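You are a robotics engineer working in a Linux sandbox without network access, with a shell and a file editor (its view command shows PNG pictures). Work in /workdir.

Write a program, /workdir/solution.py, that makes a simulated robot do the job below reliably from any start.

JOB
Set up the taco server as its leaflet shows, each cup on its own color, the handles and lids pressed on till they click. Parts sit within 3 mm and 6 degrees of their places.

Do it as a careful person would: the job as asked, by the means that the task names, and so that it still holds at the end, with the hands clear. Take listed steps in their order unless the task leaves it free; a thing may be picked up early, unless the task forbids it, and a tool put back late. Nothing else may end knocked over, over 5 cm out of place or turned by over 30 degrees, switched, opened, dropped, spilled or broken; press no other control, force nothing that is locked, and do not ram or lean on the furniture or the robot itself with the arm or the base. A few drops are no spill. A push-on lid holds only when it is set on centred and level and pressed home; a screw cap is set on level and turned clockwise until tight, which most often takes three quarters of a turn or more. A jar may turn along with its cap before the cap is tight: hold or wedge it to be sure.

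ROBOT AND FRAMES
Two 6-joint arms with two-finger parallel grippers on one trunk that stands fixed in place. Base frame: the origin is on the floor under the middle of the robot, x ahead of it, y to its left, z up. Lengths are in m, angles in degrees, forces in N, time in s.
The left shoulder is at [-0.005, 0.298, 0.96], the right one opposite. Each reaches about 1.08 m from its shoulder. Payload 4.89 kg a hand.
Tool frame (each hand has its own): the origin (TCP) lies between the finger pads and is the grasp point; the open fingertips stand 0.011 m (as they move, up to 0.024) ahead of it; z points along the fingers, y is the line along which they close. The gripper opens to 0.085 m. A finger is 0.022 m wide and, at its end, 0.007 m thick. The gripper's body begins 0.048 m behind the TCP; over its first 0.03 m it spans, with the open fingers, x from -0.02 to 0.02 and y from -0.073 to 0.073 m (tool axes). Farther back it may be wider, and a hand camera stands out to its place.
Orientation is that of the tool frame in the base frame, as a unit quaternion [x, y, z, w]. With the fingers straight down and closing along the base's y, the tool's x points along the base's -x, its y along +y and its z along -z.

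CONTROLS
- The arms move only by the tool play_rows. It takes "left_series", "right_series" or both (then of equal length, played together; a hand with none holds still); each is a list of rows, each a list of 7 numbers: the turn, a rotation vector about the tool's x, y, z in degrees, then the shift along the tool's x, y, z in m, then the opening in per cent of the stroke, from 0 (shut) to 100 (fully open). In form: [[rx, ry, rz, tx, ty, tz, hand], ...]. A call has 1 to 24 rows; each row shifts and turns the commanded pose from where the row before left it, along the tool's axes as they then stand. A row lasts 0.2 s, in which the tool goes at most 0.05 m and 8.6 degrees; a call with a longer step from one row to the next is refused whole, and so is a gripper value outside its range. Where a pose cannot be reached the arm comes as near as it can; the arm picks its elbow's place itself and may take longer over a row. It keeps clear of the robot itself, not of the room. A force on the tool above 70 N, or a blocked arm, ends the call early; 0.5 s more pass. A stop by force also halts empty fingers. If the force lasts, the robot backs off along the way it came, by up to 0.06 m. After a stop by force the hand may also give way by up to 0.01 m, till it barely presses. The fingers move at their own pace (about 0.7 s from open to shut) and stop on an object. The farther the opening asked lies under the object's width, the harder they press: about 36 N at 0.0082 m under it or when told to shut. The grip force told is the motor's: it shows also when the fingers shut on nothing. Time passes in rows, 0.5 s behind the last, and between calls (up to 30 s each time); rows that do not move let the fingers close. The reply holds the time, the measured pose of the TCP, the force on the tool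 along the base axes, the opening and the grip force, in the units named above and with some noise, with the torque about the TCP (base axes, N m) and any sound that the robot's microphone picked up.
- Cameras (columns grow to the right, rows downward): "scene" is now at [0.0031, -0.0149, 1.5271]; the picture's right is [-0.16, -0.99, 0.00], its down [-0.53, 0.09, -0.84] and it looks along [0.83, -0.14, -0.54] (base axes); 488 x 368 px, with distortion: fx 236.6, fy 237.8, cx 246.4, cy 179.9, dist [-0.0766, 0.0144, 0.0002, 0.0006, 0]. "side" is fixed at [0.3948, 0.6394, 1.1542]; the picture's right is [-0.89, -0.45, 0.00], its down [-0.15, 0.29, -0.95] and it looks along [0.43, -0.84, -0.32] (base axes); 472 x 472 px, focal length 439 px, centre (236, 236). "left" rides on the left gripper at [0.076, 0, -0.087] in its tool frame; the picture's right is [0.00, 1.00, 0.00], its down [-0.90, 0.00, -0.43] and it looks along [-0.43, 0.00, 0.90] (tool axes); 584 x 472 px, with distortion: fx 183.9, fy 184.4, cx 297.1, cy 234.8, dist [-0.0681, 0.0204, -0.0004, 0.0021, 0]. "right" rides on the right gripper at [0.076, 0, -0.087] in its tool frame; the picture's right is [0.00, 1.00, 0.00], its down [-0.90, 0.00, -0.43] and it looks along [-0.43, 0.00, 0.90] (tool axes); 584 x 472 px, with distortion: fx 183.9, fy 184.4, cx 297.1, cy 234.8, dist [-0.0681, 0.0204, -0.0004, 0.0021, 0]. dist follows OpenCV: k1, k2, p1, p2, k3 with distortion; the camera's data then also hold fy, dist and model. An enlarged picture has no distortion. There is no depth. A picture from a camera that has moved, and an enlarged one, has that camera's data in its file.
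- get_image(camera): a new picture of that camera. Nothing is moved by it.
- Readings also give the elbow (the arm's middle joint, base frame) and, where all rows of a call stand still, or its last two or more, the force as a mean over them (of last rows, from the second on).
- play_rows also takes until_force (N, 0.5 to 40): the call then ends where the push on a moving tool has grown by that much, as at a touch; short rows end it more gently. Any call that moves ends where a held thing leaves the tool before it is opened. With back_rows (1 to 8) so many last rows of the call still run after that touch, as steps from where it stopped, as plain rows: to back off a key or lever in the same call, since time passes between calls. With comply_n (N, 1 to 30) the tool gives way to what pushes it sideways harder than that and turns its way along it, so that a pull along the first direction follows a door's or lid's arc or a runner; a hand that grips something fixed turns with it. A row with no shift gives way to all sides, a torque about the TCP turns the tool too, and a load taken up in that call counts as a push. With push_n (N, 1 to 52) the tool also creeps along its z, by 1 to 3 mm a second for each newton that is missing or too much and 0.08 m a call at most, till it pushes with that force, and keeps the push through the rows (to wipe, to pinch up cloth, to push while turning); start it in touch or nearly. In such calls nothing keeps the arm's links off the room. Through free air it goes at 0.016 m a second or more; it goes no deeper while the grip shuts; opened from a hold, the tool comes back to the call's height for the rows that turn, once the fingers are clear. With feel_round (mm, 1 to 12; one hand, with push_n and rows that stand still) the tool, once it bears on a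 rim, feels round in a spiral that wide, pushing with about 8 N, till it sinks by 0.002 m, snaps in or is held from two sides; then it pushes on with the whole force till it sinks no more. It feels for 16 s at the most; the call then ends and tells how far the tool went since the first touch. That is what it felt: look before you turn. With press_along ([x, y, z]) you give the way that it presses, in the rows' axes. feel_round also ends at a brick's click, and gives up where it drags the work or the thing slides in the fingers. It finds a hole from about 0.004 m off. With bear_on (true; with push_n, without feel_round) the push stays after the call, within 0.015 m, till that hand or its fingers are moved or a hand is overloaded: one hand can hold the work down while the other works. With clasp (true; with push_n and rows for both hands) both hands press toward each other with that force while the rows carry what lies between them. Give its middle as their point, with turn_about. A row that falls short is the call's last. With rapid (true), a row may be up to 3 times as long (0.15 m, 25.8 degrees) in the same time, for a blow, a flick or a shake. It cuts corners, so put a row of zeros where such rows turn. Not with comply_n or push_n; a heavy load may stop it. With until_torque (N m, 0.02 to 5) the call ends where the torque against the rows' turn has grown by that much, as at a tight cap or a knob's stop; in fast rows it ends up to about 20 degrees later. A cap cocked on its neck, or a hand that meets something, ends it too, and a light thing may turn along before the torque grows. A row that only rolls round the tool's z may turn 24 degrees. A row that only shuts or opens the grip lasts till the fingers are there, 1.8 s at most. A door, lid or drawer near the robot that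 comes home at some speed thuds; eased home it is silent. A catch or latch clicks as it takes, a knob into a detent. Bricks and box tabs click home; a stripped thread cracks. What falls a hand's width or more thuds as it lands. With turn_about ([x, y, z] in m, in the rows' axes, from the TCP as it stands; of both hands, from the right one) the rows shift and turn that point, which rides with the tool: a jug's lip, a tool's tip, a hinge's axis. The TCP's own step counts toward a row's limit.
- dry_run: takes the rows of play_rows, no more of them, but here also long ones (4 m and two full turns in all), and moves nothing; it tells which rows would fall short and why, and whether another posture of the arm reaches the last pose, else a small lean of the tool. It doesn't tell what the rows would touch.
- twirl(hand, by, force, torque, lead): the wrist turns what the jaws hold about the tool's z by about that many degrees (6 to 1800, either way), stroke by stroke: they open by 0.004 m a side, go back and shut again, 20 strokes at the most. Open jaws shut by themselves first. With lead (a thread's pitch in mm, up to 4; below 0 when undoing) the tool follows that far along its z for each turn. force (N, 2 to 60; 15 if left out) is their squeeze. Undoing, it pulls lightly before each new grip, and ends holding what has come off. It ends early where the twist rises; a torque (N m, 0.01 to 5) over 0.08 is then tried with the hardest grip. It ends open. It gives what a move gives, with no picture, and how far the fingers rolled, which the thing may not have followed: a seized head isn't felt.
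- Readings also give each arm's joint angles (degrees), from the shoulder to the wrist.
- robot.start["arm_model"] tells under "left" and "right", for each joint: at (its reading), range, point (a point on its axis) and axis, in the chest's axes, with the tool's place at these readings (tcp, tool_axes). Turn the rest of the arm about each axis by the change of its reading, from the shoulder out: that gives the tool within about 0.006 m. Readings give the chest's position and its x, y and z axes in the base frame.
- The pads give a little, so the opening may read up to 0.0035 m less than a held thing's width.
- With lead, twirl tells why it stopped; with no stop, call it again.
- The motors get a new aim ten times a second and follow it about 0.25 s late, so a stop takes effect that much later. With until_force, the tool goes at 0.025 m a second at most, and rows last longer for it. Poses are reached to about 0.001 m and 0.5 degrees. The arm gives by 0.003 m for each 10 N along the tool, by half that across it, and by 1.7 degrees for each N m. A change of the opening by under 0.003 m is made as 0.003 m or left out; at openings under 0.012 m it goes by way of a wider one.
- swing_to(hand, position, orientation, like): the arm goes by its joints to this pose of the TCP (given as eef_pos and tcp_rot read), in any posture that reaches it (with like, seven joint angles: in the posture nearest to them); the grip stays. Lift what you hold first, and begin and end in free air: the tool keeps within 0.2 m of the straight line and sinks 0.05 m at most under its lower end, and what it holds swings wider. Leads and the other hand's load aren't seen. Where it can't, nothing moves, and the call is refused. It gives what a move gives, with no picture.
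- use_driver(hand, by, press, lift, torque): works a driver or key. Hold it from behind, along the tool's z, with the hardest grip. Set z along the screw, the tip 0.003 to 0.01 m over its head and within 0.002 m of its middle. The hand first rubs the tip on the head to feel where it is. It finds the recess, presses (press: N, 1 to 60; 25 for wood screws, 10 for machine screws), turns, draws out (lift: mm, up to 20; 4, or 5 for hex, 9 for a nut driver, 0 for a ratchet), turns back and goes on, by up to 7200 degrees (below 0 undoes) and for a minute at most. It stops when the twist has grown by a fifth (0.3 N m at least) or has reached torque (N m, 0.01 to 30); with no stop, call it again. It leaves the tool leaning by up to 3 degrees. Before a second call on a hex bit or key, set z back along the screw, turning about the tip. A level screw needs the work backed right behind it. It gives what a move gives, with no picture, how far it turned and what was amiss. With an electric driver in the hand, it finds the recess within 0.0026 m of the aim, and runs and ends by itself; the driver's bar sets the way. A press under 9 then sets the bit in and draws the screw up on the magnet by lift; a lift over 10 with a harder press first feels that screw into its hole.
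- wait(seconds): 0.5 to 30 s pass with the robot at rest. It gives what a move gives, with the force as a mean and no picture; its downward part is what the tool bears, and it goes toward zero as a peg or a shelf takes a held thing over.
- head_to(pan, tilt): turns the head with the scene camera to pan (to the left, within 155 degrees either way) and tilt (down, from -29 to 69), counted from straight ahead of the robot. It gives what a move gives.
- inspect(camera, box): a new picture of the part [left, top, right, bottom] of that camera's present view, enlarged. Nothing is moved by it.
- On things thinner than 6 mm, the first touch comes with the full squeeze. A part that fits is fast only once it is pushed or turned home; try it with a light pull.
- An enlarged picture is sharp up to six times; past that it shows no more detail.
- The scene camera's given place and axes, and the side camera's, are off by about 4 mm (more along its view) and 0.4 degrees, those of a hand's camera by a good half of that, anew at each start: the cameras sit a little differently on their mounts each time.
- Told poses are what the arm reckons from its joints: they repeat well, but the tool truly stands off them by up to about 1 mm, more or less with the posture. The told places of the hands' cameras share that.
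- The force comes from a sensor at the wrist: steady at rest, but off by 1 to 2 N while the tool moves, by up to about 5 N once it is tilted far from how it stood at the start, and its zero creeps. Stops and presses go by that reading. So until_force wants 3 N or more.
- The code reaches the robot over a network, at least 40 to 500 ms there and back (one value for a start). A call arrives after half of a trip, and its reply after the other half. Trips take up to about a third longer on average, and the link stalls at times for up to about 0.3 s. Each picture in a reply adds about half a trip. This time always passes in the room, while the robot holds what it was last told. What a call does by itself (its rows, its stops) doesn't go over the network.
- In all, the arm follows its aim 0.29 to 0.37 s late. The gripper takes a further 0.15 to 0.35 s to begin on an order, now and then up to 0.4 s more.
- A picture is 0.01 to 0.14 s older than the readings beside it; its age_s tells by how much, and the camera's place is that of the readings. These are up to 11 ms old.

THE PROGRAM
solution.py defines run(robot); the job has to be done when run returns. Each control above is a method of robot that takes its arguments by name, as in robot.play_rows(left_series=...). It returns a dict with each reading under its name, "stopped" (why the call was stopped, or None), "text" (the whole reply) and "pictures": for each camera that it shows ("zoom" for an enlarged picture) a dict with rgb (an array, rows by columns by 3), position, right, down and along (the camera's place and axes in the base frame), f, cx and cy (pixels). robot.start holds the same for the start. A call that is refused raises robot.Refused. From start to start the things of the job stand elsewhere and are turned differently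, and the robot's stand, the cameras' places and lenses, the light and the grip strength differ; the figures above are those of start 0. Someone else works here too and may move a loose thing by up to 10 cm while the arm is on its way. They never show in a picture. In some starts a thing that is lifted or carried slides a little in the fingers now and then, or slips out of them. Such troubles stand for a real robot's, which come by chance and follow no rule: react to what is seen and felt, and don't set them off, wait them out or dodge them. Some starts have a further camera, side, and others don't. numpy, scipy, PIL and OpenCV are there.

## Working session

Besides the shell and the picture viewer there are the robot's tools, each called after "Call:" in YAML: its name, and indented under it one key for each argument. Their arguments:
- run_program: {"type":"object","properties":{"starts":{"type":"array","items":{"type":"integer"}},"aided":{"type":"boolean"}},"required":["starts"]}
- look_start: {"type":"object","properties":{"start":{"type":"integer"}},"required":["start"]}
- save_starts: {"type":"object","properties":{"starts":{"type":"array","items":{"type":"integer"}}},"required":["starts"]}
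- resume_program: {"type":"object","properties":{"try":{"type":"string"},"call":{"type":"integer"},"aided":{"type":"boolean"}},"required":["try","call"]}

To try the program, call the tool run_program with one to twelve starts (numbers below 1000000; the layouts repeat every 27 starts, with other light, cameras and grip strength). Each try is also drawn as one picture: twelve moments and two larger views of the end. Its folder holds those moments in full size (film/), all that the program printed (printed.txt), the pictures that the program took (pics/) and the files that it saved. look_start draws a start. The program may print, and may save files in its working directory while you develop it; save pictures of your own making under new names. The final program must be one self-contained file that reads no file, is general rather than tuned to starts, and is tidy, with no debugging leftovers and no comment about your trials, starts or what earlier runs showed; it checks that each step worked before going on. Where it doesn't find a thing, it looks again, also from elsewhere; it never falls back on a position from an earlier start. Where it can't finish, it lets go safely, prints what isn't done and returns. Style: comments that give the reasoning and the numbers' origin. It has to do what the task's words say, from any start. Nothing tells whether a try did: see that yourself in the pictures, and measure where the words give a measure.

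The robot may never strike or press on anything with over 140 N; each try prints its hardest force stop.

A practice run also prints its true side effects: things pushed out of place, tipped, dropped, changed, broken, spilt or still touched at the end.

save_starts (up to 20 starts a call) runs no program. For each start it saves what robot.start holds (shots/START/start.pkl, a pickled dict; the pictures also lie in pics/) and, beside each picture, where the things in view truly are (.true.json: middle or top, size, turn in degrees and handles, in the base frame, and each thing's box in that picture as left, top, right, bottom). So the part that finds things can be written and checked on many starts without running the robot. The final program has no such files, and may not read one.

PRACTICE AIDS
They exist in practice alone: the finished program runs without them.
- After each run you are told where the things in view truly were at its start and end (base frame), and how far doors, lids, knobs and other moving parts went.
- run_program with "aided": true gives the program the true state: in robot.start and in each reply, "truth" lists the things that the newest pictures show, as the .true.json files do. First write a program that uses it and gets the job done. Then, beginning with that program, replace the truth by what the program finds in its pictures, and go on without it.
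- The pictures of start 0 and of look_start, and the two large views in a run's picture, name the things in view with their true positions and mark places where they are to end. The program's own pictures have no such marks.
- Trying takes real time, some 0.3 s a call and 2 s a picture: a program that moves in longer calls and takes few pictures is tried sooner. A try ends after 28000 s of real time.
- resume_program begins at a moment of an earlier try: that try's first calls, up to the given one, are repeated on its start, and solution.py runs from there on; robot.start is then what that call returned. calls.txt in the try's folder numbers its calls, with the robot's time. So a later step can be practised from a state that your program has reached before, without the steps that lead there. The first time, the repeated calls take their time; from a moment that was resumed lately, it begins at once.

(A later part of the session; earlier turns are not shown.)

```bash
cd /workdir && cat src/f_room.py src/j_hand.py src/z_run.py
```

```text
# --------------------------------------------------------------------------
# The table, what stands on it, and ways through it
# --------------------------------------------------------------------------

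CELL = 4 * MM


def skin(shape):
    """Points on a part's surface, each with a radius, for keeping clear of it."""
    radii = np.abs(shape.wire[:, 12])
    points = [np.c_[shape.wire[:, :3], radii][radii < 6 * MM]]
    step = max(6 * MM, shape.radius / 25)
    for low, high in shape.solids:
        grid = filling(low, high, step)
        grid = grid[(grid[:, 2] == high[2]) | (grid[:, 0] == low[0])]  # its top and its front
        if shape.round_about == 2:
            grid = grid[norm(grid[:, :2]) <= high[0]]
        points.append(np.c_[grid, np.zeros(len(grid))])
    return np.vstack(points)


def gap_to(cloud, pose, boxes, enough):
    """The least distance from boxes at a pose to the cloud, or enough if it is more."""
    local = carry(inv(pose), cloud[:, :3])
    reach = enough + cloud[:, 3:]
    near = ((local > boxes[:, 0].min(0) - reach) & (local < boxes[:, 1].max(0) + reach)).all(1)
    if not near.any():
        return enough
    beyond = np.maximum(boxes[:, 0] - local[near, None], local[near, None] - boxes[:, 1])
    distance = norm(np.maximum(beyond, 0)) + np.minimum(beyond.max(-1), 0)
    return min(enough, (distance.min(1) - cloud[near, 3]).min())


class Part:
    """One part of the kit and where it was last seen."""

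    def __init__(self, shape, pose):
        self.shape, self.pose = shape, pose
        self.skin = skin(shape)
        self.seated = False
        self.astray = False  # has it fallen, so that it may lie or lean in any way?

    @property
    def middle(self):
        return carry(self.pose, self.shape.middle)

    def cloud(self):
        return np.c_[carry(self.pose, self.skin[:, :3]), self.skin[:, 3] - self.shape.give * self.seated]

    def surround(self, margin):
        """The corners of a box round the part, for aiming a camera."""
        return carry(self.pose, corners_of([self.shape.bounds + [[-margin], [margin]]]))


class Room:
    """The table top as a grid of cells, the parts on it, and the walls along its far edges."""

    GRID_X, GRID_Y = np.arange(0.3, 1.5, CELL), np.arange(-1.2, 0.9, CELL)
    HOLDER_HEIGHT = 30 * MM  # the dividers' stand and the shells' rack are no higher
    POST_HEIGHT = 0.22       # a strange thing may carry posts that are too thin to be mapped
    LINK_DISC = cv2.getStructuringElement(cv2.MORPH_ELLIPSE, (29, 29))  # a link's width, in cells

    def __init__(self, rig):
        self.rig = rig
        self.height = USUAL_HEIGHT
        self.base, self.parts = None, []
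        self.walls = []  # (a point on it, its normal into the room)
        self.front = np.eye(4)  # the pose of the table's front edge
        self.clutter = np.zeros((0, 4))
        self.roof = np.zeros((len(self.GRID_X), len(self.GRID_Y)))  # the arms' links stay over it
        self.top = self.bare = self.low = self.strange = self.roof > 0

    @property
    def cells(self):
        return lattice(self.GRID_X, self.GRID_Y, [self.height]).reshape(*self.top.shape, 3)

    def cell_of(self, points):
        """The indices of the cells under some points."""
        steps = np.rint((points[..., :2] - (self.GRID_X[0], self.GRID_Y[0])) / CELL).astype(int)
        return tuple(np.moveaxis(np.clip(steps, 0, np.array(self.top.shape) - 1), -1, 0))

    def find_edges(self, view):
        """Outline the table. Its back and its right end are taken for walls."""
        shown, index = view.spot(carry(inv(view.pose), self.cells))
        table = ndimage.binary_opening(shown & view.colours['table'][index], iterations=4)
        labels, _ = ndimage.label(table)
        sizes = np.bincount(labels[table])
        table &= sizes[labels] > 0.1 * sizes.max()
        corners = cv2.boxPoints(cv2.minAreaRect(self.cells[table][:, :2].astype(np.float32)))
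        corners = np.c_[corners, np.zeros(4)]
        sides = [((a + b) / 2, unit(corners.mean(0) - (a + b) / 2))
                 for a, b in zip(corners, np.roll(corners, 1, 0))]
        self.top = np.all([(self.cells - point) @ normal > 0 for point, normal in sides], 0)
        *self.walls, (point, normal) = [max(sides, key=lambda side: side[1] @ way) for way in (Y, -X, X)]
        self.put_front(point, normal)

    def put_front(self, point, normal):
        self.front = shift((*point[:2], self.height)) @ turn(Z, heading(normal))
        self.top = self.top & ((self.cells - place_of(self.front)) @ normal > 0)

    def find_clutter(self, views):
        """Map all that is no known part. Space is empty where a view shows the table through it."""
        def sightings(points):
            empty, filled = np.zeros((2, *points.shape[:-1]), bool)
            for view in views:
                shown, index = view.spot(carry(inv(view.pose), points))
                table = ndimage.binary_opening(view.colours['table'])[index]
                empty, filled = empty | (shown & table), filled | shown
            return empty, filled & ~empty

        self.bare, covered = sightings(self.cells)
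        holders = [part for part in self.parts if part.shape in (BASE, DIVIDER, SHELL)]
        # What has no holder of its own leaves bare table behind.
        self.bare |= self.distance_from([self.base, *set(self.parts) - set(holders)]) < 0.012
        self.bare &= self.top
        covered &= ndimage.binary_erosion(self.top, iterations=3)
        covered = ndimage.binary_opening(covered & (self.distance_from(self.parts) > 6 * MM))
        columns = self.cells[:, :, None] + np.arange(0, 0.16, 2 * CELL)[:, None] * Z
        solid = np.zeros(columns.shape[:-1], bool)
        solid[covered] = np.cumprod(~sightings(columns[covered])[0], 1)
        # No view shows the table through the space over a wide holder.
        self.low = self.low | (self.distance_from(holders) < 0.1)
        solid &= ~self.low[..., None] | (columns[..., 2] < self.height + self.HOLDER_HEIGHT)
        points = columns[solid & ~ndimage.binary_erosion(solid, border_value=1)]
        self.clutter = np.c_[points, np.full(len(points), CELL)]
        strange = self.top & ~self.bare & ~self.low & (self.distance_from(self.parts) > 0.06)
        self.strange = ndimage.binary_opening(strange, iterations=4)

    def map_roof(self):
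        """Note for each cell how high things stand within a link's radius of it."""
        roof, cloud = self.height * self.top + self.POST_HEIGHT * self.strange, self.obstacles()
        np.maximum.at(roof, self.cell_of(cloud), cloud[:, 2])
        self.roof = cv2.dilate(roof, self.LINK_DISC)

    def distance_from(self, parts):
        """Each cell's distance from the nearest of the parts, seen from above."""
        free = np.ones_like(self.top)
        free[self.cell_of(np.vstack([part.cloud() for part in parts]))] = False
        return ndimage.distance_transform_edt(free) * CELL

    def put_base(self, pose):
        """Note where the base is; what sits on it goes along."""
        change = pose @ inv(self.base.pose)
        for part in self.parts:
            if part is self.base or part.seated:
                part.pose = change @ part.pose

    @property
    def landmark(self):
        """The wire model by which the base is measured."""
        dividers = sum(part.seated and part.shape is DIVIDER for part in self.parts)
        return RACK if dividers == len(SLOTS_X) else BASE

    def is_on_base(self, point):
        return (np.abs(carry(inv(self.base.pose), point)) < BASE.bounds[1])[:2].all()

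    def obstacles(self, but=None):
        """Points, each with a radius, on all that stands on the table and along its front edge."""
        apart = [but, *[arm.held for arm in self.rig.arms]]
        edge = carry(self.front, lattice([0], span(0.8, CELL), [-CELL]))
        return np.vstack([self.clutter, np.c_[edge, np.zeros(len(edge))],
                          *[part.cloud() for part in self.parts if part not in apart]])

    def screens(self, but=None):
        """The boxes that may hide a part. What sits in the base also hides its hole's rim."""
        rim = np.array([[-1], [1]]) * 2 * MM * (but is self.base)
        return [(part.pose, part.shape.solids + rim * (-0.2 if part.shape is DIVIDER else 1))
                for part in self.parts if part is not but]

    def allows(self, arm, poses, mind_other=False, leeway=0.0):
        """Which tool poses does the arm reach with its links clear of the room (and the other arm)?"""
        allowed = np.isfinite(arm.posture(poses)[2])
        centres, radii = arm.spheres(poses)
        hand = carry(poses, corners_of(hand_boxes(STROKE)[:6]))
        allowed = allowed & (centres[..., 2] - radii > self.roof[self.cell_of(centres)] + 0.02 - leeway).all(-1)
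        for point, normal in self.walls:
            allowed = allowed & ((centres - point) @ normal > radii + 0.02 - leeway).all(-1)
            allowed = allowed & ((hand - point) @ normal > 0.004 - 0.5 * leeway).all(-1)
        if mind_other:
            other = self.rig.other(arm)
            theirs = np.vstack([other.spheres(other.pose)[0], place_of(other.pose)])
            ours = np.concatenate([centres, hand], -2)
            allowed = allowed & (norm(ours[..., None, :] - theirs) > 0.13).all((-1, -2))
        return allowed

    def clearance(self, pose, opening, cloud, enough, load=None):
        """The gap round the hand (and its load: a shape and its pose in the hand), up to enough."""
        bodies = [(pose, hand_boxes(opening))]
        if load:
            bodies.append((pose @ load[1], np.array(load[0].solids)))
        corners = np.vstack([carry(at, corners_of(boxes)) for at, boxes in bodies])
        local = carry(inv(self.base.pose), corners)
        over_base = local[(np.abs(local[:, :2]) < BASE.bounds[1, :2]).all(1), 2]
        local = carry(inv(self.front), corners)
        over_table = local[local[:, 0] > -2 * MM, 2] + 1.5 * MM  # the fingertips may graze it
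        return min([*(gap_to(cloud, *body, enough) for body in bodies), *over_base, *over_table])

    def raised(self, arm, pose, height):
        """The pose lifted to that height, and drawn toward the shoulder if it has to be."""
        pose = shift(Z * max(0.0, height - pose[2, 3])) @ pose
        inward = unit((arm.root - place_of(pose)) * (1, 1, 0))
        poses = shift(np.arange(0, 0.1, 0.005)[:, None] * inward) @ pose
        return poses[np.argmax(self.allows(arm, poses))]

    def passable(self, arm, path):
        """Can the arm follow these poses without its wrist running into a stop?"""
        return (self.allows(arm, path, mind_other=True, leeway=5 * MM).all()
                and np.abs(np.diff(arm.posture(path)[1])).max(initial=0) < 90)

    def eased(self, arm, pose):
        """The pose drawn in to the table's front and no steeper than 45 degrees: there it can turn round."""
        along = swing(pose, Z)
        righted = turn(unit(np.cross(along, -Z)), max(angle_between(along, -Z) - 45, 0)) @ pose
        poses = moved_to(turn(Z, span(90, 10)) @ righted, (0.68, 0.6 * arm.root[1], pose[2, 3]))
        poses = poses[np.argsort(np.abs(arm.posture(poses)[1] - 0.8 * arm.posture(pose)[1]))]
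        return next((each for each in poses if self.passable(arm, between(pose, each))), poses[0])

    def route(self, arm, goal):
        """The lowest way to the goal that passes everything by 15 mm: up, across and down."""
        self.map_roof()
        start, room, cloud = arm.aim, 0.015, self.obstacles()
        load = arm.held and (arm.held.shape, arm.hold)
        opening = max(arm.width, arm.opening)
        needed = [min(self.clearance(end, opening, cloud, room, load) - 2 * MM, 0.01)
                  for end in (start, goal)]
        for height in max(start[2, 3], goal[2, 3]) + np.arange(0, 0.25, 0.01):
            up, over = self.raised(arm, start, height), self.raised(arm, goal, height)
            for stops, long_way in itertools.product(
                    ([up, over], [self.eased(arm, up), self.eased(arm, over)]), (False, True)):
                legs = [(start, up, needed[0]), (up, stops[0], room), (*stops, room),
                        (stops[1], over, room), (over, goal, needed[1])]
                legs = [(between(a, b, long_way=long_way and i == 2), gap)
                        for i, (a, b, gap) in enumerate(legs) if i == 0 or not np.allclose(a, b, atol=1e-5)]
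                path = np.concatenate([poses for poses, _ in legs])
                # The first leg may be leaving a tight spot.
                if (self.passable(arm, path[len(legs[0][0]) - 1:])
                        and all(self.clearance(pose, opening, cloud, gap, load) >= gap
                                for poses, gap in legs[::-1] for pose in poses)
                        and arm.manages(path)):
                    # A standing row ends each leg, or the arm would cut the corner.
                    return [pose for poses, _ in legs for pose in (*poses, poses[-1])]
        raise Setback(f'the {arm.side} arm finds no clear way')

    def travel(self, arm, goal):
        stopped = arm.follow(self.route(arm, goal))
        if stopped or norm(place_of(goal) - place_of(arm.pose)) > 0.01:
            raise Setback(stopped or f'the {arm.side} arm did not get there')

    def lookout(self, arm, point, distance, toward=-Z, spins=(0, 45, -45, 90, -90)):
        """A tool pose from which the hand's camera sees a point, as nearly along toward as can be."""
        out = unit((point - arm.root) * (1, 1, 0))
        spin, lean, sway, off_axis = lattice(spins, range(0, 50, 10), (0, 15, -15, 30, -30),
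                                             (-15, -5, 5, 15)).T
        poses = (turn(np.cross(out, Z), lean) @ turn(out, sway) @ turn_onto(-Z, toward)
                 @ turn(Z, spin) @ DOWN)
        # The fingers come into the picture 30 degrees off the tool's axis.
        sight = np.einsum('nij,nj->ni', poses[:, :3, :3], swing(turn(-Y, off_axis), Z))
        poses = moved_to(poses, point - distance * sight - swing(poses, place_of(arm.camera.mount)))
        cost = (angle_between(sight, toward) + 0.1 * np.abs(spin - spins[0])
                + 0.2 * (lean + np.abs(sway)) + 0.5 * np.abs(off_axis - 5))
        cost += 100 * self.strange[self.cell_of(carry(poses, corners_of(hand_boxes(STROKE))))].any(-1)
        cost[~self.allows(arm, poses)] = np.inf
        cloud = self.obstacles()
        for i in np.argsort(cost):
            if np.isfinite(cost[i]) and self.clearance(poses[i], STROKE, cloud, 0.02) >= 0.02:
                return poses[i]
        raise Setback(f'the {arm.side} camera finds no place to look from')


# --------------------------------------------------------------------------
# Taking, placing and pressing one part
# --------------------------------------------------------------------------

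class Handling:
    """One arm at work on one part."""

    TOUCH, GENTLE = 6, 3.5  # newtons; the force sensor errs by up to 2 N

    def __init__(self, survey, arm, part):
        self.survey, self.room, self.arm, self.part = survey, survey.room, arm, part
        self.origin = part.pose  # where the part was taken

    def look(self, twins=(np.eye(4),)):
        """Measure the resting part from where the hand is now."""
        part = self.part
        view = self.arm.camera.view(part.surround(0.015))
        lean = 3 if part.shape in (HANDLE, SPOON, SHELL) else 0
        fits = [best_fit(part.shape, part.pose @ twin, [view], (3 * MM, 3 * MM, 0, lean, lean, 3),
                         (1 * MM, 1 * MM, 0.4 * MM, 0.3, 0.3, 0.5), self.room.screens(but=part))
                for twin in twins]
        fit = max(fits, key=lambda fit: fit.score)
        if fit.score > 0.3:
            part.pose = fit.pose
        elif not part.astray:  # else it has just been seen from all sides
            self.survey.miss(part)
            raise Lost(f'the {part.shape.name} is not where it was')

    def hover(self):
        self.room.travel(self.arm, self.room.lookout(self.arm, self.part.middle, 0.22))

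    def look_from_the_side(self):
        """Tell which end of a divider has the hole: from above it does not show."""
        arm, part = self.arm, self.part
        across = swing(part.pose, X)
        across *= np.sign(across @ (part.middle - arm.root))
        self.room.travel(arm, self.room.lookout(arm, part.middle, 0.2, unit(0.8 * across - Z)))
        self.look(part.shape.twins)

    def take(self, grip):
        arm, part, room = self.arm, self.part, self.room
        arm.opening = min(grip.width + 16 * MM, STROKE)
        room.travel(arm, part.pose @ grip.pose @ shift(-STAND_OFF * Z))
        self.look()
        tool, planner = part.pose @ grip.pose, Planner(room, part)
        opening, cost = planner.opening(tool, grip.width)
        if not np.isfinite(cost + planner.strain(arm, tool, LIFT * Z)):
            raise Setback(f'the {part.shape.name} needs another grip')
        arm.opening = opening
        arm.move(tool @ shift(-STAND_OFF * Z), settle=3)
        if arm.move(tool, until_force=10):
            arm.move(tool @ shift(-STAND_OFF * Z))
            raise Lost(f'the fingers met something on their way to the {part.shape.name}')
        arm.held, arm.hold, arm.held_width = part, inv(arm.pose) @ part.pose, grip.width
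        if part.shape.brittle:
            square_on = abs(grip.pose[0, 1]) > 0.98 and not part.astray
            arm.pinch_lightly(grip.width, (0.3 if square_on else 1.5) * MM)
        else:
            arm.jaws(max(grip.width - part.shape.squeeze, 0))
        # The pads give by up to 3.5 mm.
        if not arm.is_holding or abs(arm.width - grip.width) > 3.5 * MM:
            self.let_go()
            part.astray = True
            raise Setback(f'the jaws missed the {part.shape.name}')
        self.origin = part.pose
        if arm.nudge(LIFT * Z, 8 * MM) or not arm.is_holding:
            raise Setback(f'the {part.shape.name} did not come along')

    def sight(self, mouth, lead):
        """Measure the base round a point on it, and how the part sits in the hand."""
        arm, part, room = self.arm, self.part, self.room
        part.pose = arm.pose @ arm.hold
        views = self.survey.views_on_base(arm, np.vstack(
            [part.surround(0.01), mouth + lattice((-0.08, 0.08), (-0.08, 0.08), (0, 0.04))]))
        pads = arm.pose @ shift((tip_ahead(arm.width) - 6 * MM) * Z)
        # A part slides and turns in the plane of the pads; only a round bar can also roll in them.
        roll = 2 if part.shape is HANDLE else 0
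        fit = best_fit(part.shape, part.pose, views, (4 * MM, 0.7 * MM, 4 * MM, roll, 6, roll),
                       (0.6 * MM, 0.6 * MM, 0.6 * MM, 0.2, 0.5, 0.2), room.screens(but=part), pads, lead)
        if fit.score < 0.25 or not arm.is_holding:
            raise Setback(f'the {part.shape.name} is not seen in the hand')
        part.pose, arm.hold = fit.pose, inv(arm.pose) @ fit.pose

    def sink(self, tool, inward, near_enough):
        """Go along inward to a tool pose, feeling for the way if need be. Gives what is left to go."""
        arm, brittle = self.arm, self.part.shape.brittle
        gentle = brittle or inward[2] > -0.5  # a level push of 6 N slides the base
        arm.move(shift((not brittle) * 0.5 * MM * inward) @ tool, 3 * MM,
                 until_force=self.GENTLE if gentle else self.TOUCH)
        if place_of(tool - arm.pose) @ inward > near_enough and arm.is_holding and not gentle:
            arm.push(inward, 14, feel_round=3)
        return place_of(tool - arm.pose) @ inward

    def insert(self, seat, goal):
        """Bring the held part to its goal in the seat, by sight first and then by touch."""
        arm, base = self.arm, self.room.base
        goal, way = inv(base.pose) @ goal, seat.depth - seat.short

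        def tool(out):
            return base.pose @ shift(out * seat.outward) @ goal @ inv(arm.hold)

        self.room.travel(arm, tool(way + HOVER))
        # Each new try aims a little to another side.
        asides = iter(np.r_[[0 * Z], circle(0 * Z, 1.5 * MM, 4, seat.outward)[::-1]])
        for lead in (0.12, 0.03, 0.03, 0, 0, 0):  # at first the part most likely sits as it was taken
            self.sight(carry(base.pose, place_of(seat.pose) * (1, 1, 0)), lead)
            off = six_of(inv(arm.pose) @ tool(way + HOVER))
            if norm(off[:3]) < 5 * MM and norm(off[3:]) < 4:
                aside = shift(swing(base.pose, next(asides)))
                arm.move(aside @ tool(way + 5 * MM))
                left = self.sink(aside @ tool(0), -swing(base.pose, seat.outward),
                                 3 * MM if seat.snap else 1.5 * MM)
                print('   to go %.1f' % (left * 1e3), file=LOG)  # DEV
                if left < max(2.5 * MM, seat.snap):
                    return
            arm.move(tool(way + HOVER))
        raise Setback(f'the {self.part.shape.name} does not go into its place')

    def lay_down(self, goal):
        """Set the held part on the table, or back into its holder."""
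        tool = goal @ inv(self.arm.hold)
        self.room.travel(self.arm, shift(LIFT * Z) @ tool)
        self.sink(tool, -Z, 4 * MM)

    def let_go(self):
        arm, part = self.arm, self.part
        part.pose = arm.pose @ arm.hold
        opening, _ = Planner(self.room, part).opening(arm.pose, arm.held_width)
        arm.jaws(max(opening or 12 * MM, arm.width + 3 * MM))
        arm.held = None
        arm.move(arm.pose @ shift(-STAND_OFF * Z), 0.01)

    def empty(self):
        """Free the hand after a setback. Put back or fallen, the part has to be looked at anew."""
        arm = self.arm
        arm.follow([], 4)  # jaws that lost their part take a moment to shut
        if arm.is_holding:
            try:
                self.lay_down(self.origin)
            except Setback:
                arm.nudge((self.room.height - arm.pose[2, 3]) * Z, 5 * MM, until_force=self.GENTLE)
        self.let_go()
        self.part.astray = True

    def push_aside(self, grip, goal):
        """Push the part toward a goal with the shut fingertips, as far as it goes easily."""
        arm, part = self.arm, self.part
        tool = part.pose @ grip.pose
        arm.opening, part.astray = 0.0, True
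        self.room.travel(arm, tool @ shift(-STAND_OFF * Z))
        arm.move(tool, 5 * MM, until_force=self.GENTLE)
        arm.nudge(place_of(goal - part.pose), 4 * MM, until_force=self.GENTLE)
        part.pose = shift(place_of(arm.pose - tool) * (1, 1, 0)) @ part.pose
        arm.move(arm.pose @ shift(-STAND_OFF * Z))

    def poise(self, tip, yaws):
        """Bring the shut fingertips to a point, pointing down and turned by one of the yaws."""
        arm, room = self.arm, self.room
        turns = turn(Z, heading(swing(room.base.pose, X)) + np.array(yaws))
        tools = shift(tip + tip_ahead(0) * Z) @ turns @ DOWN
        _, roll, strain = arm.posture(tools)
        arm.opening = 0.0
        room.travel(arm, tools[np.argmin(np.where(room.allows(arm, tools), strain + abs(roll), np.inf))])

    def press(self, forces):
        """Press on the part's top with shut fingers, ever harder. Tells whether it clicked."""
        arm, part, rig = self.arm, self.part, self.room.rig
        rig.clicked = False
        self.poise(carry(part.pose, part.shape.bounds[1] * Z) + 8 * MM * Z, (0, 90, 180, 270))
        arm.nudge(-20 * MM * Z, 3 * MM, until_force=self.TOUCH)
        for force in forces:
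            if not rig.clicked:
                arm.push(-Z, force, 1.6)
        arm.nudge(0.07 * Z)  # up to 25 mm of this only take the strain off the arm
        return rig.clicked

    def shove(self, seat):
        """Push the tie rod home by its knob."""
        arm, base = self.arm, self.room.base
        behind = np.array([ROD_KNOB * MM + PAD_HALF_WIDTH, 0, -7 * MM])
        outward = swing(base.pose, seat.outward)
        end = carry(base.pose @ seat.pose, behind)
        way = place_of(self.part.pose - base.pose @ seat.pose) @ outward + 8 * MM
        self.poise(end + way * outward, (0, 180))
        arm.nudge(-(way + 3 * MM) * outward, 3 * MM, until_force=self.GENTLE)
        self.part.pose = shift(max((place_of(arm.pose) - end) @ outward, 0) * outward) @ base.pose @ seat.pose
        arm.nudge(5 * MM * outward)
        arm.nudge(STAND_OFF * Z)


def run(robot):
    job = Job(robot)
    for work in (job.assemble, job.withdraw):
        try:
            work()
        except (Setback, robot.Refused) as setback:
            print(f'Stopped: {setback}.')
    missing = [seat.shape.name for step in job.steps for seat in step if not seat.done]
    print('Not done: ' + ', '.join(missing) if missing else 'The taco server is set up.')
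```

```bash
cd /workdir && cat src/e_arm.py; cat dev_log.py dev_inject.py dev_job.py; cat bench.sh bench.py
```

```text
# --------------------------------------------------------------------------
# The robot
# --------------------------------------------------------------------------

USUAL_HEIGHT = 0.74  # of a table; it is measured later, with the base on it
STROKE = 85.3 * MM
PAD_HALF_WIDTH = 11 * MM
ROW_SHIFT, ROW_TURN, ROWS_A_CALL = 0.04, 8.0, 24  # a little under what play_rows allows


def tip_ahead(opening):
    """How far the fingertips stand ahead of the TCP: they swing on links 57 mm long."""
    return np.sqrt(0.057 ** 2 - (opening / 2 - 0.006) ** 2) - 0.0325


def hand_boxes(opening):
    """Boxes round the gripper in the tool's frame, as measured in pictures of it."""
    tip, half = tip_ahead(opening) / MM, opening / 2 / MM
    boxes = [((-19, -48 - 0.7 * half, tip - 75), (19, 48 + 0.7 * half, tip - 60)),  # links
             ((-20, -64 - 0.3 * half, -100), (20, 64 + 0.3 * half, tip - 75)),
             ((-38, -38, -220), (38, 38, -90)),    # body
             ((-56, -17, -126), (-30, 17, -80)),   # the box on its back
             ((84, -17, -125), (100, 17, -82)),    # camera
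             ((38, -17, -125), (84, 17, -91))]
    for side in (1, -1):
        for wide, inner, outer, back, front in ((11, 0, 6.5, 38, 0),      # pad
                                                (7.5, 6.5, 13.5, 45, 7),  # its carrier
                                                (14, 0, 32, 60, 42)):     # knuckle
            low, high = sorted((side * (half + inner), side * (half + outer)))
            boxes.append(((-wide, low, tip - back), (wide, high, tip - front)))
    return np.array(boxes) * MM


def between(start, end, step=ROW_SHIFT, long_way=False):
    """Poses from start (left out) to end, at most one row apart.

    The turn about the vertical is made on its own, so that what is held stays upright.
    """
    change = end[:3, :3] @ start[:3, :3].T
    yaw = np.degrees(np.arctan2(change[1, 0] - change[0, 1], change[0, 0] + change[1, 1]))
    rest = six_of(turn(Z, -yaw) @ end @ inv(start))[3:]
    yaw -= long_way * np.copysign(360, yaw)
    way = place_of(end) - place_of(start)
    count = int(max(norm(way) / step, np.hypot(yaw, norm(rest)) / ROW_TURN)) + 1
    share = np.arange(1, count + 1) / count
    return moved_to(turn(Z, yaw * share) @ turn(rest, share) @ start,
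                    place_of(start) + share[:, None] * way)


class Camera:
    """A camera's lens and place, so as to ask for the enlarged picture of some points."""

    SHARPEST = 6  # an enlarged picture gains no detail past this
    TABLE_TINT = np.float32([0.85, 1, 1.2])  # the table's blue, as cameras see it on average

    def __init__(self, rig, name, arm=None):
        self.rig, self.name, self.arm = rig, name, arm
        self.lens = rig.robot.start['pictures'][name]
        self.size = np.array(self.lens['rgb'].shape[1::-1])
        self.mount = inv(self.carrier) @ camera_pose(self.lens)
        self.error = np.eye(4)  # from its told pose to its true one
        self.trued = False
        self.cast = self.colour_cast()

    @property
    def carrier(self):
        return self.arm.pose if self.arm else np.eye(4)

    def pixels(self, points):
        lens = self.lens
        local = carry(inv(self.carrier @ self.mount @ self.error), points)
        flat = np.clip(local[:, :2] / np.maximum(local[:, 2:], 0.01), -2, 2)
        k1, k2 = lens.get('dist', (0, 0))[:2]
        square = dot(flat, flat)[:, None]
        return (lens['cx'], lens['cy']) + lens['f'] * flat * (1 + square * (k1 + k2 * square))

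    def colour_cast(self):
        """The camera's gain in each colour. The bluest third of what lies ahead of the robot is table."""
        pixels = self.pixels(lattice(np.arange(0.6, 1, 0.005), span(0.7, 0.005), [USUAL_HEIGHT]))
        columns, rows = pixels[((pixels > 0) & (pixels < self.size)).all(1)].astype(int).T
        rgb = cv2.blur(np.float32(self.lens['rgb']), (3, 3))[rows, columns] + 4
        rgb = rgb[np.argsort(rgb[:, 0] / rgb[:, 2])[len(rgb) // 10:len(rgb) // 3]]
        tint = np.median([self.TABLE_TINT, *(rgb / rgb[:, 1:2])], 0)
        return (tint / self.TABLE_TINT) ** 0.7  # the rest may be sheen or shade

    def view(self, points):
        pixels = self.pixels(points)
        low, high = np.clip([pixels.min(0), pixels.max(0)], 0, self.size)
        half = max(((high - low) / self.size).max(), 1 / self.SHARPEST) * self.size / 2
        middle = np.clip((low + high) / 2, half, self.size - half)
        box = [int(round(v)) for v in (*(middle - half), *(middle + half))]
        picture = self.rig.robot.inspect(camera=self.name, box=box)['pictures']['zoom']
        return View(picture, camera_pose(picture) @ self.error, self.rig.screens(), self.cast)


class Arm:
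    """One arm with its gripper and its camera."""

    LEAST_ELBOW = 9    # nearer to full stretch the arm follows its rows badly
    WRIST_RANGE = 173  # its stop is at 175
    WRIST_FOLD = 269   # the first wrist joint's stop is at 273
    LEAST_SKEW = 18    # the wrist locks where the tool comes parallel to the elbow's axis

    def __init__(self, rig, side):
        self.rig, self.side = rig, side
        model = rig.robot.start['arm_model'][side]
        joints = np.array(model['point']) + rig.readings['chest position']
        across, tool = unit(model['axis'][1]), unit(model['axis'][6])
        self.root = joints[0]
        self.upper = norm(np.cross(joints[3] - joints[1], across))
        self.fore = norm(np.cross(joints[4] - joints[3], across))
        # The upper arm, the forearm and the hand each swing in a plane of their own.
        self.planes = (joints[[1, 3, 5]] - self.root) @ across
        to_tcp = np.array(model['tcp']) - model['point'][5]
        self.wrist_link, self.hand_length = norm(np.cross(to_tcp, tool)), abs(to_tcp @ tool)
        self.aim, self.opening = self.pose, self.width  # as last asked for
        self.camera = Camera(rig, side, self)
        # The part in the hand, its pose in the tool's frame, and its width between the pads.
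        self.held = self.hold = self.held_width = None

    def reading(self, name):
        return self.rig.readings[f'{self.side}_{name}']

    @property
    def pose(self):
        pose = shift(self.reading('eef_pos'))
        pose[:3, :3] = Rotation.from_quat(self.reading('tcp_rot')).as_matrix()
        return pose

    @property
    def width(self):
        return self.reading('width')

    @property
    def is_holding(self):
        """Empty jaws press only when they are shut; at rest the force reads under 0.4 N."""
        return self.width > 2 * MM and self.reading('gripper_force') > 0.7

    def posture(self, poses):
        """The arm, elbow up, for tool poses: its links, its wrist's roll, and its strain.

        A link is a capsule: two ends and a radius. The strain grows toward the
        joints' limits and is infinite where the arm does not get there.
        """
        tcp, along = place_of(poses), poses[..., :3, 2]
        hand = tcp - self.hand_length * along
        away = hand - self.root
        distance = np.maximum(norm(away[..., :2]), 0.15)
        bearing = np.radians(heading(away)) - np.arcsin(self.planes[2] / distance)
        out = np.stack([np.cos(bearing), np.sin(bearing), 0 * bearing], -1)
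        across = np.cross(Z, out)
        link = unit(np.cross(along, across))
        middle = hand - self.wrist_link * link
        wrist = middle + (self.planes[1] - self.planes[2]) * across
        far, high = dot(wrist - self.root, out), (wrist - self.root)[..., 2]
        stretch = np.hypot(far, high)
        bend = (stretch ** 2 - self.upper ** 2 - self.fore ** 2) / (2 * self.upper * self.fore)
        rise = np.arctan2(high, far) + np.arccos(np.clip(
            (stretch ** 2 + self.upper ** 2 - self.fore ** 2) / (2 * stretch * self.upper), -1, 1))
        upper = self.upper * (np.cos(rise)[..., None] * out + np.sin(rise)[..., None] * Z)
        shoulder = self.root + self.planes[0] * across
        elbow = self.root + self.planes[1] * across + upper
        back = -poses[..., :3, 0]
        roll = np.degrees(np.arctan2(dot(np.cross(link, back), along), dot(link, back)))
        bend = np.degrees(np.arccos(np.clip(bend, -1, 1)))
        fold = 90 + bend + np.degrees(np.arctan2(link[..., 2], dot(link, out)) - rise)
        skew = 90 - np.abs(angle_between(along, across) - 90)
        to_spare = np.min([bend - self.LEAST_ELBOW, self.WRIST_RANGE - np.abs(roll),
                           self.WRIST_FOLD - fold, skew - self.LEAST_SKEW], 0)
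        # With the wrist folded, the gripper may come round to the forearm.
        palm, forearm = tcp - 0.1 * along - wrist, unit(elbow - wrist)
        apart = norm(palm - np.maximum(dot(palm, forearm), 0)[..., None] * forearm)
        reached = (to_spare > 0) & (far > 0.1) & (apart > 0.13)
        links = [(shoulder, shoulder + upper, 0.07), (shoulder + upper, elbow, 0.07),
                 (elbow, wrist, 0.05), (wrist + 0.02 * unit(wrist - middle), middle, 0.045),
                 (middle - 0.02 * link, hand, 0.045), (hand - 0.02 * along, tcp - 0.17 * along, 0.04)]
        return links, roll, np.where(reached, np.maximum(25 - to_spare, 0) ** 2 / 15, np.inf)

    def spheres(self, poses):
        """Centres and radii of spheres that cover the arm from its elbow on."""
        links = self.posture(poses)[0][1:]
        centres = [a + share * (b - a) for a, b, _ in links for share in (0, 0.25, 0.5, 0.75, 1)]
        return np.stack(centres, -2), np.repeat([link[2] for link in links], 5)

    def screens(self):
        """The arm as boxes that hide things from the cameras."""
        screens = [(self.pose, hand_boxes(self.width))]
        for a, b, radius in self.posture(self.pose)[0]:
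            box = np.outer((-0.72, 0.72), [radius] * 3) + [0 * Z, norm(b - a) * Z]
            screens.append((shift(a) @ turn_onto(Z + 1e-6 * X, b - a), [box]))
        return screens

    def rows(self, poses):
        """The rows that lead through the poses."""
        hand = float(np.clip(100 * self.opening / STROKE, 0, 100))
        steps = [six_of(inv(a) @ b).round(9).tolist() for a, b in zip([self.aim, *poses], poses)]
        return [[*step[3:], *step[:3], hand] for step in steps]

    def manages(self, path):
        """Does the robot agree that it can follow a path? Only a steeply tilted hand leaves doubt."""
        if path[:, 2, 2].max() < -0.5:
            return True
        rows = self.rows(path[::-(len(path) // ROWS_A_CALL + 1)][::-1])
        return 'would fall short' not in self.rig.robot.dry_run(**{f'{self.side}_series': rows})['text']

    def play(self, poses, **options):
        """Play a row for each pose. Gives the reason of a stop, if any."""
        rows = self.rows(poses)
        for first in range(0, len(rows), ROWS_A_CALL):
            series = {f'{self.side}_series': rows[first:first + ROWS_A_CALL]}
            stopped = self.rig.note(self.rig.robot.play_rows(**series, **options))
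            if stopped:
                return stopped
        return None

    def follow(self, poses, settle=1, **options):
        """Go through the poses, and stand still for some rows at the end."""
        path = [self.aim, *poses]
        stopped = self.play(path[1:] + path[-1:] * settle, **options)
        # Rows go on from the commanded pose, which the tool misses by half a millimetre at
        # random. Only a stop, giving way or falling short puts that pose where the tool is.
        miss = six_of(inv(path[-1]) @ self.pose)
        gave_way = stopped or 'push_n' in options or norm(miss[:3]) > 3 * MM
        self.aim = path[-1] @ motion(miss * (1 if gave_way else 0.25))
        return stopped

    def move(self, pose, step=0.02, **options):
        return self.follow(between(self.aim, pose, step), **options)

    def nudge(self, way, step=0.02, **options):
        return self.move(shift(way) @ self.aim, step, **options)

    def push(self, way, force, seconds=1.0, **options):
        """Creep along a direction till the tool pushes with that force."""
        along = [float(v) for v in swing(inv(self.pose), way)]
        return self.follow([], int(seconds / 0.2), push_n=force, press_along=along, **options)

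    def jaws(self, opening):
        self.opening = opening
        return self.play([self.aim])

    def pinch_lightly(self, width, doubt):
        """Close on a brittle thing a little farther each time, till it is held with about 2 N.

        That takes 0.3 to 0.8 mm of squeeze, and half a millimetre more may crack it.
        """
        opening, firm = width + doubt, 0
        # The first firm touch may only have turned the thing square.
        while firm < 2 and opening > width - 1.2 * MM - doubt:
            self.jaws(opening + 3.5 * MM)  # the jaws make no smaller steps
            self.jaws(opening)
            firm += self.reading('gripper_force') > 1.8
            opening -= 0.085 * MM if firm else 0.17 * MM


class Rig:
    """The robot with its newest readings."""

    def __init__(self, robot):
        self.robot = robot
        self.readings = dict(robot.start)
        self.clicked = False  # has a snap fit been heard since this was last reset?
        self.arms = [Arm(self, 'right'), Arm(self, 'left')]
        self.head = Camera(self, 'scene')

    def note(self, reply):
        self.readings.update(reply)
        self.clicked |= 'snap' in str(reply.get('heard'))
        return reply.get('stopped')

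    def screens(self):
        return [screen for arm in self.arms for screen in arm.screens()]

    def other(self, arm):
        return self.arms[arm is self.arms[0]]

    def face(self, point):
        """Turn the head to a point."""
        way = point - place_of(self.head.mount)
        tilt = np.clip(90 - angle_between(way, -Z), 0, 68)
        self.note(self.robot.head_to(pan=float(heading(way)), tilt=float(tilt)))
        self.head.mount = camera_pose(self.robot.get_image(camera='scene')['pictures']['scene'])


# ---- development only: record views and fits, and save the state for resuming
import pickle, io, time, sys as _sys
SHAPES={s.name:s for s in [BASE,DIVIDER,ROD,HANDLE,LID,SPOON,SHELL,BOARD,LEAFLET,*CUPS.values()]}
CALLS=[]; CAP=1100
class KeyboardError(Exception): pass
class Counted:
    def __init__(s,robot,n=0): s._r=robot; s.n=n; s.start=robot.start; s.Refused=robot.Refused; s.log=globals()['LOG']=open('log.txt','w')
    def __getattr__(s,name):
        def call(**k):
            CALLS.append(1)
            if len(CALLS)>CAP: raise KeyboardError('cap')
            s.n+=1; r=getattr(s._r,name)(**k)
            if name=='play_rows':
                side='right' if 'right_series' in k else 'left'; rows=k[side+'_series']
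                print(s.n,side[0],len(rows),'%.1f'%rows[-1][6],{a:b for a,b in k.items() if 'series' not in a} or '',r[side+'_eef_pos'],'F',r[side+'_wrist_force'],'w',r[side+'_width'],r[side+'_gripper_force'],r.get('heard') or '',r.get('stopped') or '',r.get(side+'_mean force') if 'push_n' in k else '',file=s.log,flush=True)
            if 'truth' in r and r['truth']: s.truth=r['truth']
            return r
        return call
class _P(pickle.Pickler):
    def persistent_id(s,o):
        if isinstance(o,Shape): return ('shape',o.name)
        if isinstance(o,Counted): return ('robot',0)
        if isinstance(o,type) and globals().get(o.__name__) is o: return ('class',o.__name__)
def dump(obj,name):
    with open(name,'wb') as f: _P(f).dump(obj)
def undump(name,robot=None):
    u=pickle.Unpickler(open(name,'rb'))
    u.persistent_load=lambda p: SHAPES[p[1]] if p[0]=='shape' else robot if p[0]=='robot' else globals()[p[1]]
    return u.load()
VIEWS=[]; FITS=[]; LOG=io.StringIO()
def record(robot):
    view0,fit0=Camera.view,Fit.__init__
    def view(s,points):
        v=view0(s,points); v.n=robot.n; v.cam=s.name; v.tool=s.carrier; v.rgb8=v.rgb.astype(np.uint8)
        with open('views%03d.pkl'%(robot.n//100),'ab') as f: pickle.dump(dict(n=v.n,cam=v.cam,tool=v.tool,png=cv2.imencode('.png',v.rgb8)[1],f=v.f,cx=v.centre[0]+.5,cy=v.centre[1]+.5,pose=v.pose,screens=v.screens,cast=v.cast,truth=getattr(robot,'truth',None)),f)
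        return v
    def fit(s,shape,pose,views,slack,axes=None,reach=3*MM,screens=(),expected=None):
        fit0(s,shape,pose,views,slack,axes,reach,screens,expected)
        f=_sys._getframe(1)
        while f.f_code.co_name[0]=='<': f=f.f_back
        if f.f_code.co_name!='find':
            FITS.append(dict(n=robot.n,by=f.f_code.co_name+'<'+f.f_back.f_code.co_name,shape=shape.name,start=pose,pose=s.pose,score=s.score,views=[(v.n,v.pose) for v in views],slack=slack,axes=axes,reach=reach,screens=list(screens),expected=expected))
            print('   fit',shape.name,FITS[-1]['by'],'%.2f'%s.score,[len(h) for h in s.hits],(six_of(inv(pose if expected is None else expected)@s.pose)*[1e3,1e3,1e3,1,1,1]).round(1),file=robot.log,flush=True)
    Camera.view,Fit.__init__=view,fit
    np.set_printoptions(precision=3,suppress=True,linewidth=200)
def keep():
    pickle.dump(dict(views=VIEWS,fits=FITS),open('rec.pkl','wb'))
ODDS={'shell':.6,'spoon':.5,'':0}; Job.PATIENCE=6; STEPS=7; CAP=1200
def inject(job,robot):
    rng=np.random.default_rng(int(job.rig.head.lens['f']*1000)); ins,trav=Handling.insert,Room.travel; armed=[]
    job.steps=job.steps[:STEPS]
    def insert(hand,seat,goal):
        if seat.setbacks==0 and rng.random()<ODDS.get(seat.shape.name,ODDS.get('',.4)): armed.append(1)
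        return ins(hand,seat,goal)
    def travel(room,arm,goal):
        if not (armed and arm.held): return trav(room,arm,goal)
        armed.clear(); path=room.route(arm,goal)
        ok=[i for i,p in enumerate(path) if norm((place_of(p)-place_of(arm.aim))[:2])>.02 and not np.allclose(p,path[i-1])] or [0]
        k=int(rng.choice(ok)); P=[arm.aim,*path[:k+2]]; rows=[]
        if k>18: arm.follow(path[:k-18],0); P=P[k-18:]; k=18
        for i,(a,b) in enumerate(zip(P,P[1:])):
            s=six_of(inv(a)@b); rows.append([*map(float,s[3:]),*map(float,s[:3]),float(100*(arm.opening if i<k else min(arm.width+.008,STROKE))/STROKE)])
        job.rig.note(robot.play_rows(**{arm.side+'_series':rows})); arm.aim=P[-1]; arm.opening=arm.width
        arm.follow([],3); arm.opening=arm.width
        raise Setback('DROP '+arm.held.shape.name)
    Handling.insert,Room.travel=insert,travel
import traceback
RESUME=None
def run(robot):
    robot=Counted(robot); record(robot)
    import builtins,re
    def pr(*a,**k):
        if 'file' in k: builtins.print(*a,**k)
        else:
            s=re.sub(r'Trying again: |the \w+ arm did not get there: |; the commanded pose is now the measured one|stopped in row \d+ \(\w+ hand\): |\bthe ','',' '.join(map(str,a)))
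            builtins.print(robot.n,s,end=' | '); dump(job,'job%d.pkl'%robot.n); builtins.print('!!',*a,file=robot.log)
    globals()['print']=pr
    inst=Job.install
    def install(job,seat,*a):
        print('==',seat.shape.name,robot.n,file=robot.log); return inst(job,seat,*a)
    Job.install=install
    ch=Job.choose
    def choose(job,seat,parts):
        dump(job,'job%d.pkl'%robot.n); t=time.time(); part,tr=ch(job,seat,parts); room=job.room; g=tr.goal
        where='push' if not tr.grip.width else 'seat' if room.is_on_base(place_of(g)) else 'edge' if carry(inv(room.front),carry(g,part.shape.middle))[0]<.01 else 'table'
        print('>> %s tilt %.0f at'%(part.shape.name,angle_between(part.pose[:3,2],Z)),part.middle,'%s(%s w%.0f t%.0f>%.0f c%.0f) %.0fs'%(where,tr.arm.side[0],tr.grip.width*1e3,angle_between((part.pose@tr.grip.pose)[:3,2],-Z),angle_between((g@tr.grip.pose)[:3,2],-Z),tr.cost,time.time()-t),file=robot.log)
        return part,tr
    Job.choose=choose
    if RESUME:
        job=undump(RESUME[0],robot); robot.n=RESUME[1]; ts=Survey.take_stock; Survey.begin=lambda s:0
        def skip(s): Survey.take_stock=ts
        Survey.take_stock=skip; job.due=[]; job.rig.note(robot.start)
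        for st in job.steps:
            for q in st: q.failed_grips=getattr(q,'failed_grips',[]); q.setbacks=min(q.setbacks,1)
    else: job=Job(robot)
    if 'inject' in globals(): inject(job,robot)
    try:
        for work in (job.assemble, job.withdraw):
            try: work()
            except Setback as setback: pr('Stopped:',setback)
        pr([seat.shape.name for step in job.steps for seat in step if not seat.done][:1] or 'ALL DONE')
    except Exception: pr(traceback.format_exc()[-700:])
    finally: keep()
export OMP_NUM_THREADS=1 OPENBLAS_NUM_THREADS=1
python3 bench.py $1 0 & python3 bench.py $1 1; wait
python3 - $@ <<'F'
import pickle,sys,numpy as np
R=[{**pickle.load(open(f'bench_{t}0.pkl','rb')),**pickle.load(open(f'bench_{t}1.pkl','rb'))} for t in sys.argv[1:]]
print(len(R[0]),'mean',[round(np.mean([v[1] for v in r.values()]),3) for r in R],'t',[round(np.mean([v[3] for v in r.values()]),1) for r in R])
for k in sorted(R[0]):
    s=[r[k][1] for r in R if k in r]
    if min(s)<.45 or max(s)-min(s)>.08: print(*k,R[0][k][0],np.round(s,2),end=' | ')
F
# all recorded falls: first-round search. usage: bench.py TAG [half]
from rec import *
import re,os
cases=[]
for f in sorted(glob.glob('runs/0[23]*/log.txt')):
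    run=f[5:-8]
    if not glob.glob(f'runs/{run}/views*') or run[:3] in ('030','031'): continue
    n=0
    for l in open(f):
        m=re.match(r'(\d+) [rl] ',l)
        if m: n=int(m[1])
        if l.startswith('!!') and re.search('left the tool|DROP|come along',l) and os.path.exists(f'runs/{run}/job{n}.pkl'): cases.append((run,n))
res={}; cur=None
for run,n in cases[int(sys.argv[2])::2]:
    if run=='034_start71' and n>400: continue
    if run!=cur: V,F=rec(run); cur=run
    job=state(run,f'job{n}.pkl'); room=job.room; part=job.hand.part; arm=job.hand.arm; shape=part.shape
    part.pose=arm.pose@arm.hold if arm.held else part.pose; part.origin=job.hand.origin
    views=[V[k] for k in [k for k in sorted(V) if k>n][:6]]
    if len(views)<6: continue
    class Done(Exception): pass
    def vr(points,distance,sides):
        if sides==3: raise Done
        if vr.used: raise Done
        vr.used=True
        for v in views: v.block(room.screens())
        return views
    vr.used=False; job.survey.views_round=vr; t=time.time()
    try: job.survey.trace(part)
    except Done: pass
    t=time.time()-t; f=free_fit(shape,part.pose,views,room.screens())
    res[run,n]=(shape.name,f.score,part.middle,t)
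pickle.dump(res,open(f'/workdir/bench_{sys.argv[1]}{sys.argv[2]}.pkl','wb'))
```

```bash
cd /workdir && sed -n 1,140p src/b_shapes.py
```

```text
# --------------------------------------------------------------------------
# The kit, in millimetres, as measured on the parts
# --------------------------------------------------------------------------

# The base's frame lies in the middle of its top: x runs toward the cups' end,
# y toward the green well.
BASE_HALF = (162, 100)
BASE_THICK = 20
SLOTS_X = (-112, -68, -24, 20)
WELL_X, WELL_DEPTH = 76, 9
WELLS_Y = {'white': -64, 'red': 0, 'green': 64}
SPOON_X, SPOON_DEPTH = 120, 15
HANDLE_X, HANDLE_LEG, HANDLE_BAR, HANDLE_PIN = 148, 32, 34, 12
ROD_Y, ROD_Z = 69, 26
ROD_SHAFT, ROD_KNOB = 146, 16
CUP_HEIGHT = 38
LID_SKIRT, LID_TOP, LID_KNOB_TOP = 6, 8, 21
SHELL_HEIGHT = 55
# The board that the rod, the handles and the spoons come on, from the middle of its top.
BOARD_THICK = 18
BOARD_ROD, BOARD_HANDLES, BOARD_SPOONS, BOARD_ROW = (75, -22, 8), (-105, -5), (70, 105, 140), 18


class Shape:
    """The wire model of a part.

    Each edge sample has a centre, a tangent and a radius: it stands for one side
    of a tube's outline, or, with radius 0, for a sharp edge. It shows if one or
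    both of its two faces do, or, with 'only', if just so many do: a faint edge
    shows only against the background. 'darker' tells its darker side, if any.
    """

    def __init__(self, name, round_about=None):
        self.name = name
        self.round_about = round_about  # the index of its axis, if it is round
        self.samples = []
        self.patches = {}  # colour: points that have it; a search starts from the very first
        self.upturned = {}  # colour: what it looks like when the part lies upside down
        self.solids = []   # (low corner, high corner) of boxes that cover the part
        self.flesh = []    # points on it and in it
        self.rests = []    # the poses in which it is laid out over the table top; bare table last
        self.tumbles = []  # further poses in which it may come to rest after a fall
        self.alike = [np.eye(4)]  # turns that leave the part as it is
        self.twins = [np.eye(4)]  # turns that only a close look tells apart
        self.spins = []           # wrong turns in which it fits its place all the same
        self.elbow_room = 6 * MM  # a second sighting within this is the same part
        self.squeeze = 10 * MM    # how far under its width the jaws are sent: the full force
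        self.brittle = False
        self.give = 0.0           # how far it rocks aside, without harm, in its place
        if round_about is not None:
            self.alike = turn(np.eye(3)[round_about], np.arange(0, 360, 15))

    def edge(self, path, radius=0.0, faces=(0, 0), only=0, darker=0):
        path = np.asarray(path, float)
        middle = (path[1:] + path[:-1]) / 2
        faces = [np.broadcast_to(face, middle.shape) for face in faces]
        traits = np.broadcast_to([radius * MM, only, darker], middle.shape)
        self.samples.append(np.hstack([middle * MM, unit(np.diff(path, axis=0)), *faces, traits]))

    def tube(self, path, radius, dark=False):
        for side in (1, -1):
            self.edge(path, side * radius, darker=-side * dark)
        for start, end in zip(path, path[1:]):
            hoop = swing(turn_onto(Z, end - start), circle(0 * Z, radius, int(10 + 2 * radius)))
            self.flesh.extend(line(start, end, 2)[:, None] + hoop)

    def ring(self, centre, radius, count, axis=Z, hole=False, taper=0.0, **traits):
        """The rim of a round face that looks along axis, or of a hole in such a face."""
        path = circle(centre, radius, count, axis)
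        outward = unit(path[1:] + path[:-1] - 2 * np.asarray(centre))
        self.edge(path, faces=(axis, axis if hole else outward + taper * axis), **traits)

    def polygon(self, corners, counts, **traits):
        for start, end, count in zip(corners, corners[1:] + corners[:1], counts):
            self.edge(line(start, end, count), **traits)

    def block(self, low, high, counts):
        """The twelve edges of a box, with so many samples along each axis."""
        for along in range(3):
            a, b = (along + 1) % 3, (along + 2) % 3
            for side_a, side_b in itertools.product((-1, 1), repeat=2):
                ends = np.array([low, high], float)
                ends[:, a] = (high if side_a > 0 else low)[a]
                ends[:, b] = (high if side_b > 0 else low)[b]
                self.edge(line(*ends, counts[along]),
                          faces=(side_a * np.eye(3)[a], side_b * np.eye(3)[b]))

    def patch(self, colour, points):
        self.patches[colour] = np.vstack([*self.patches.get(colour, ()), np.multiply(points, MM)])

    def solid(self, low, high):
        self.solids.append(np.array([low, high], float) * MM)

    def slab(self, low, high):
        """A box that the part fills to the corners."""
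        self.solid(low, high)
        self.flesh.append(filling(low, high, 3))

    def drum(self, radii, heights):
        """A round piece of the part, about its z."""
        for (radius, z), share in itertools.product(zip(radii, heights), (1, 0.85, 0.6, 0.3)):
            self.flesh.append(circle(z * Z, share * radius, int(90 * share ** 2)))

    def rest(self, height, axis=Z, degrees=0, fallen=False):
        (self.tumbles if fallen else self.rests).append(shift(Z * height * MM) @ turn(axis, degrees))

    @cached_property
    def wire(self):
        return np.vstack(self.samples)

    @cached_property
    def body(self):
        """Points that fill the part."""
        return np.vstack([self.wire[self.wire[:, 12] == 0, :3], *[points * MM for points in self.flesh]])

    @cached_property
    def blinds(self):
        """Poses and boxes that hide the part's own edges: its solids' cores, as it may be round."""
        return [(np.eye(4), [box.mean(0) + (box - box.mean(0)) * 0.68 for box in self.solids])]

    @cached_property
    def bounds(self):
        corners = np.vstack(self.solids)
        return np.array([corners.min(0), corners.max(0)])

    @cached_property
    def middle(self):
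        return self.bounds.mean(0)

    @cached_property
    def radius(self):
        return norm(self.wire[:, :3] - self.middle).max()

    @cached_property
    def plain_rests(self):
        """Its rests that need no holder."""
        return [rest for rest in self.rests[-1:] + self.tumbles
                if carry(rest, self.body)[:, 2].min() < 2 * MM]

    def grounded(self, pose, floor):
```

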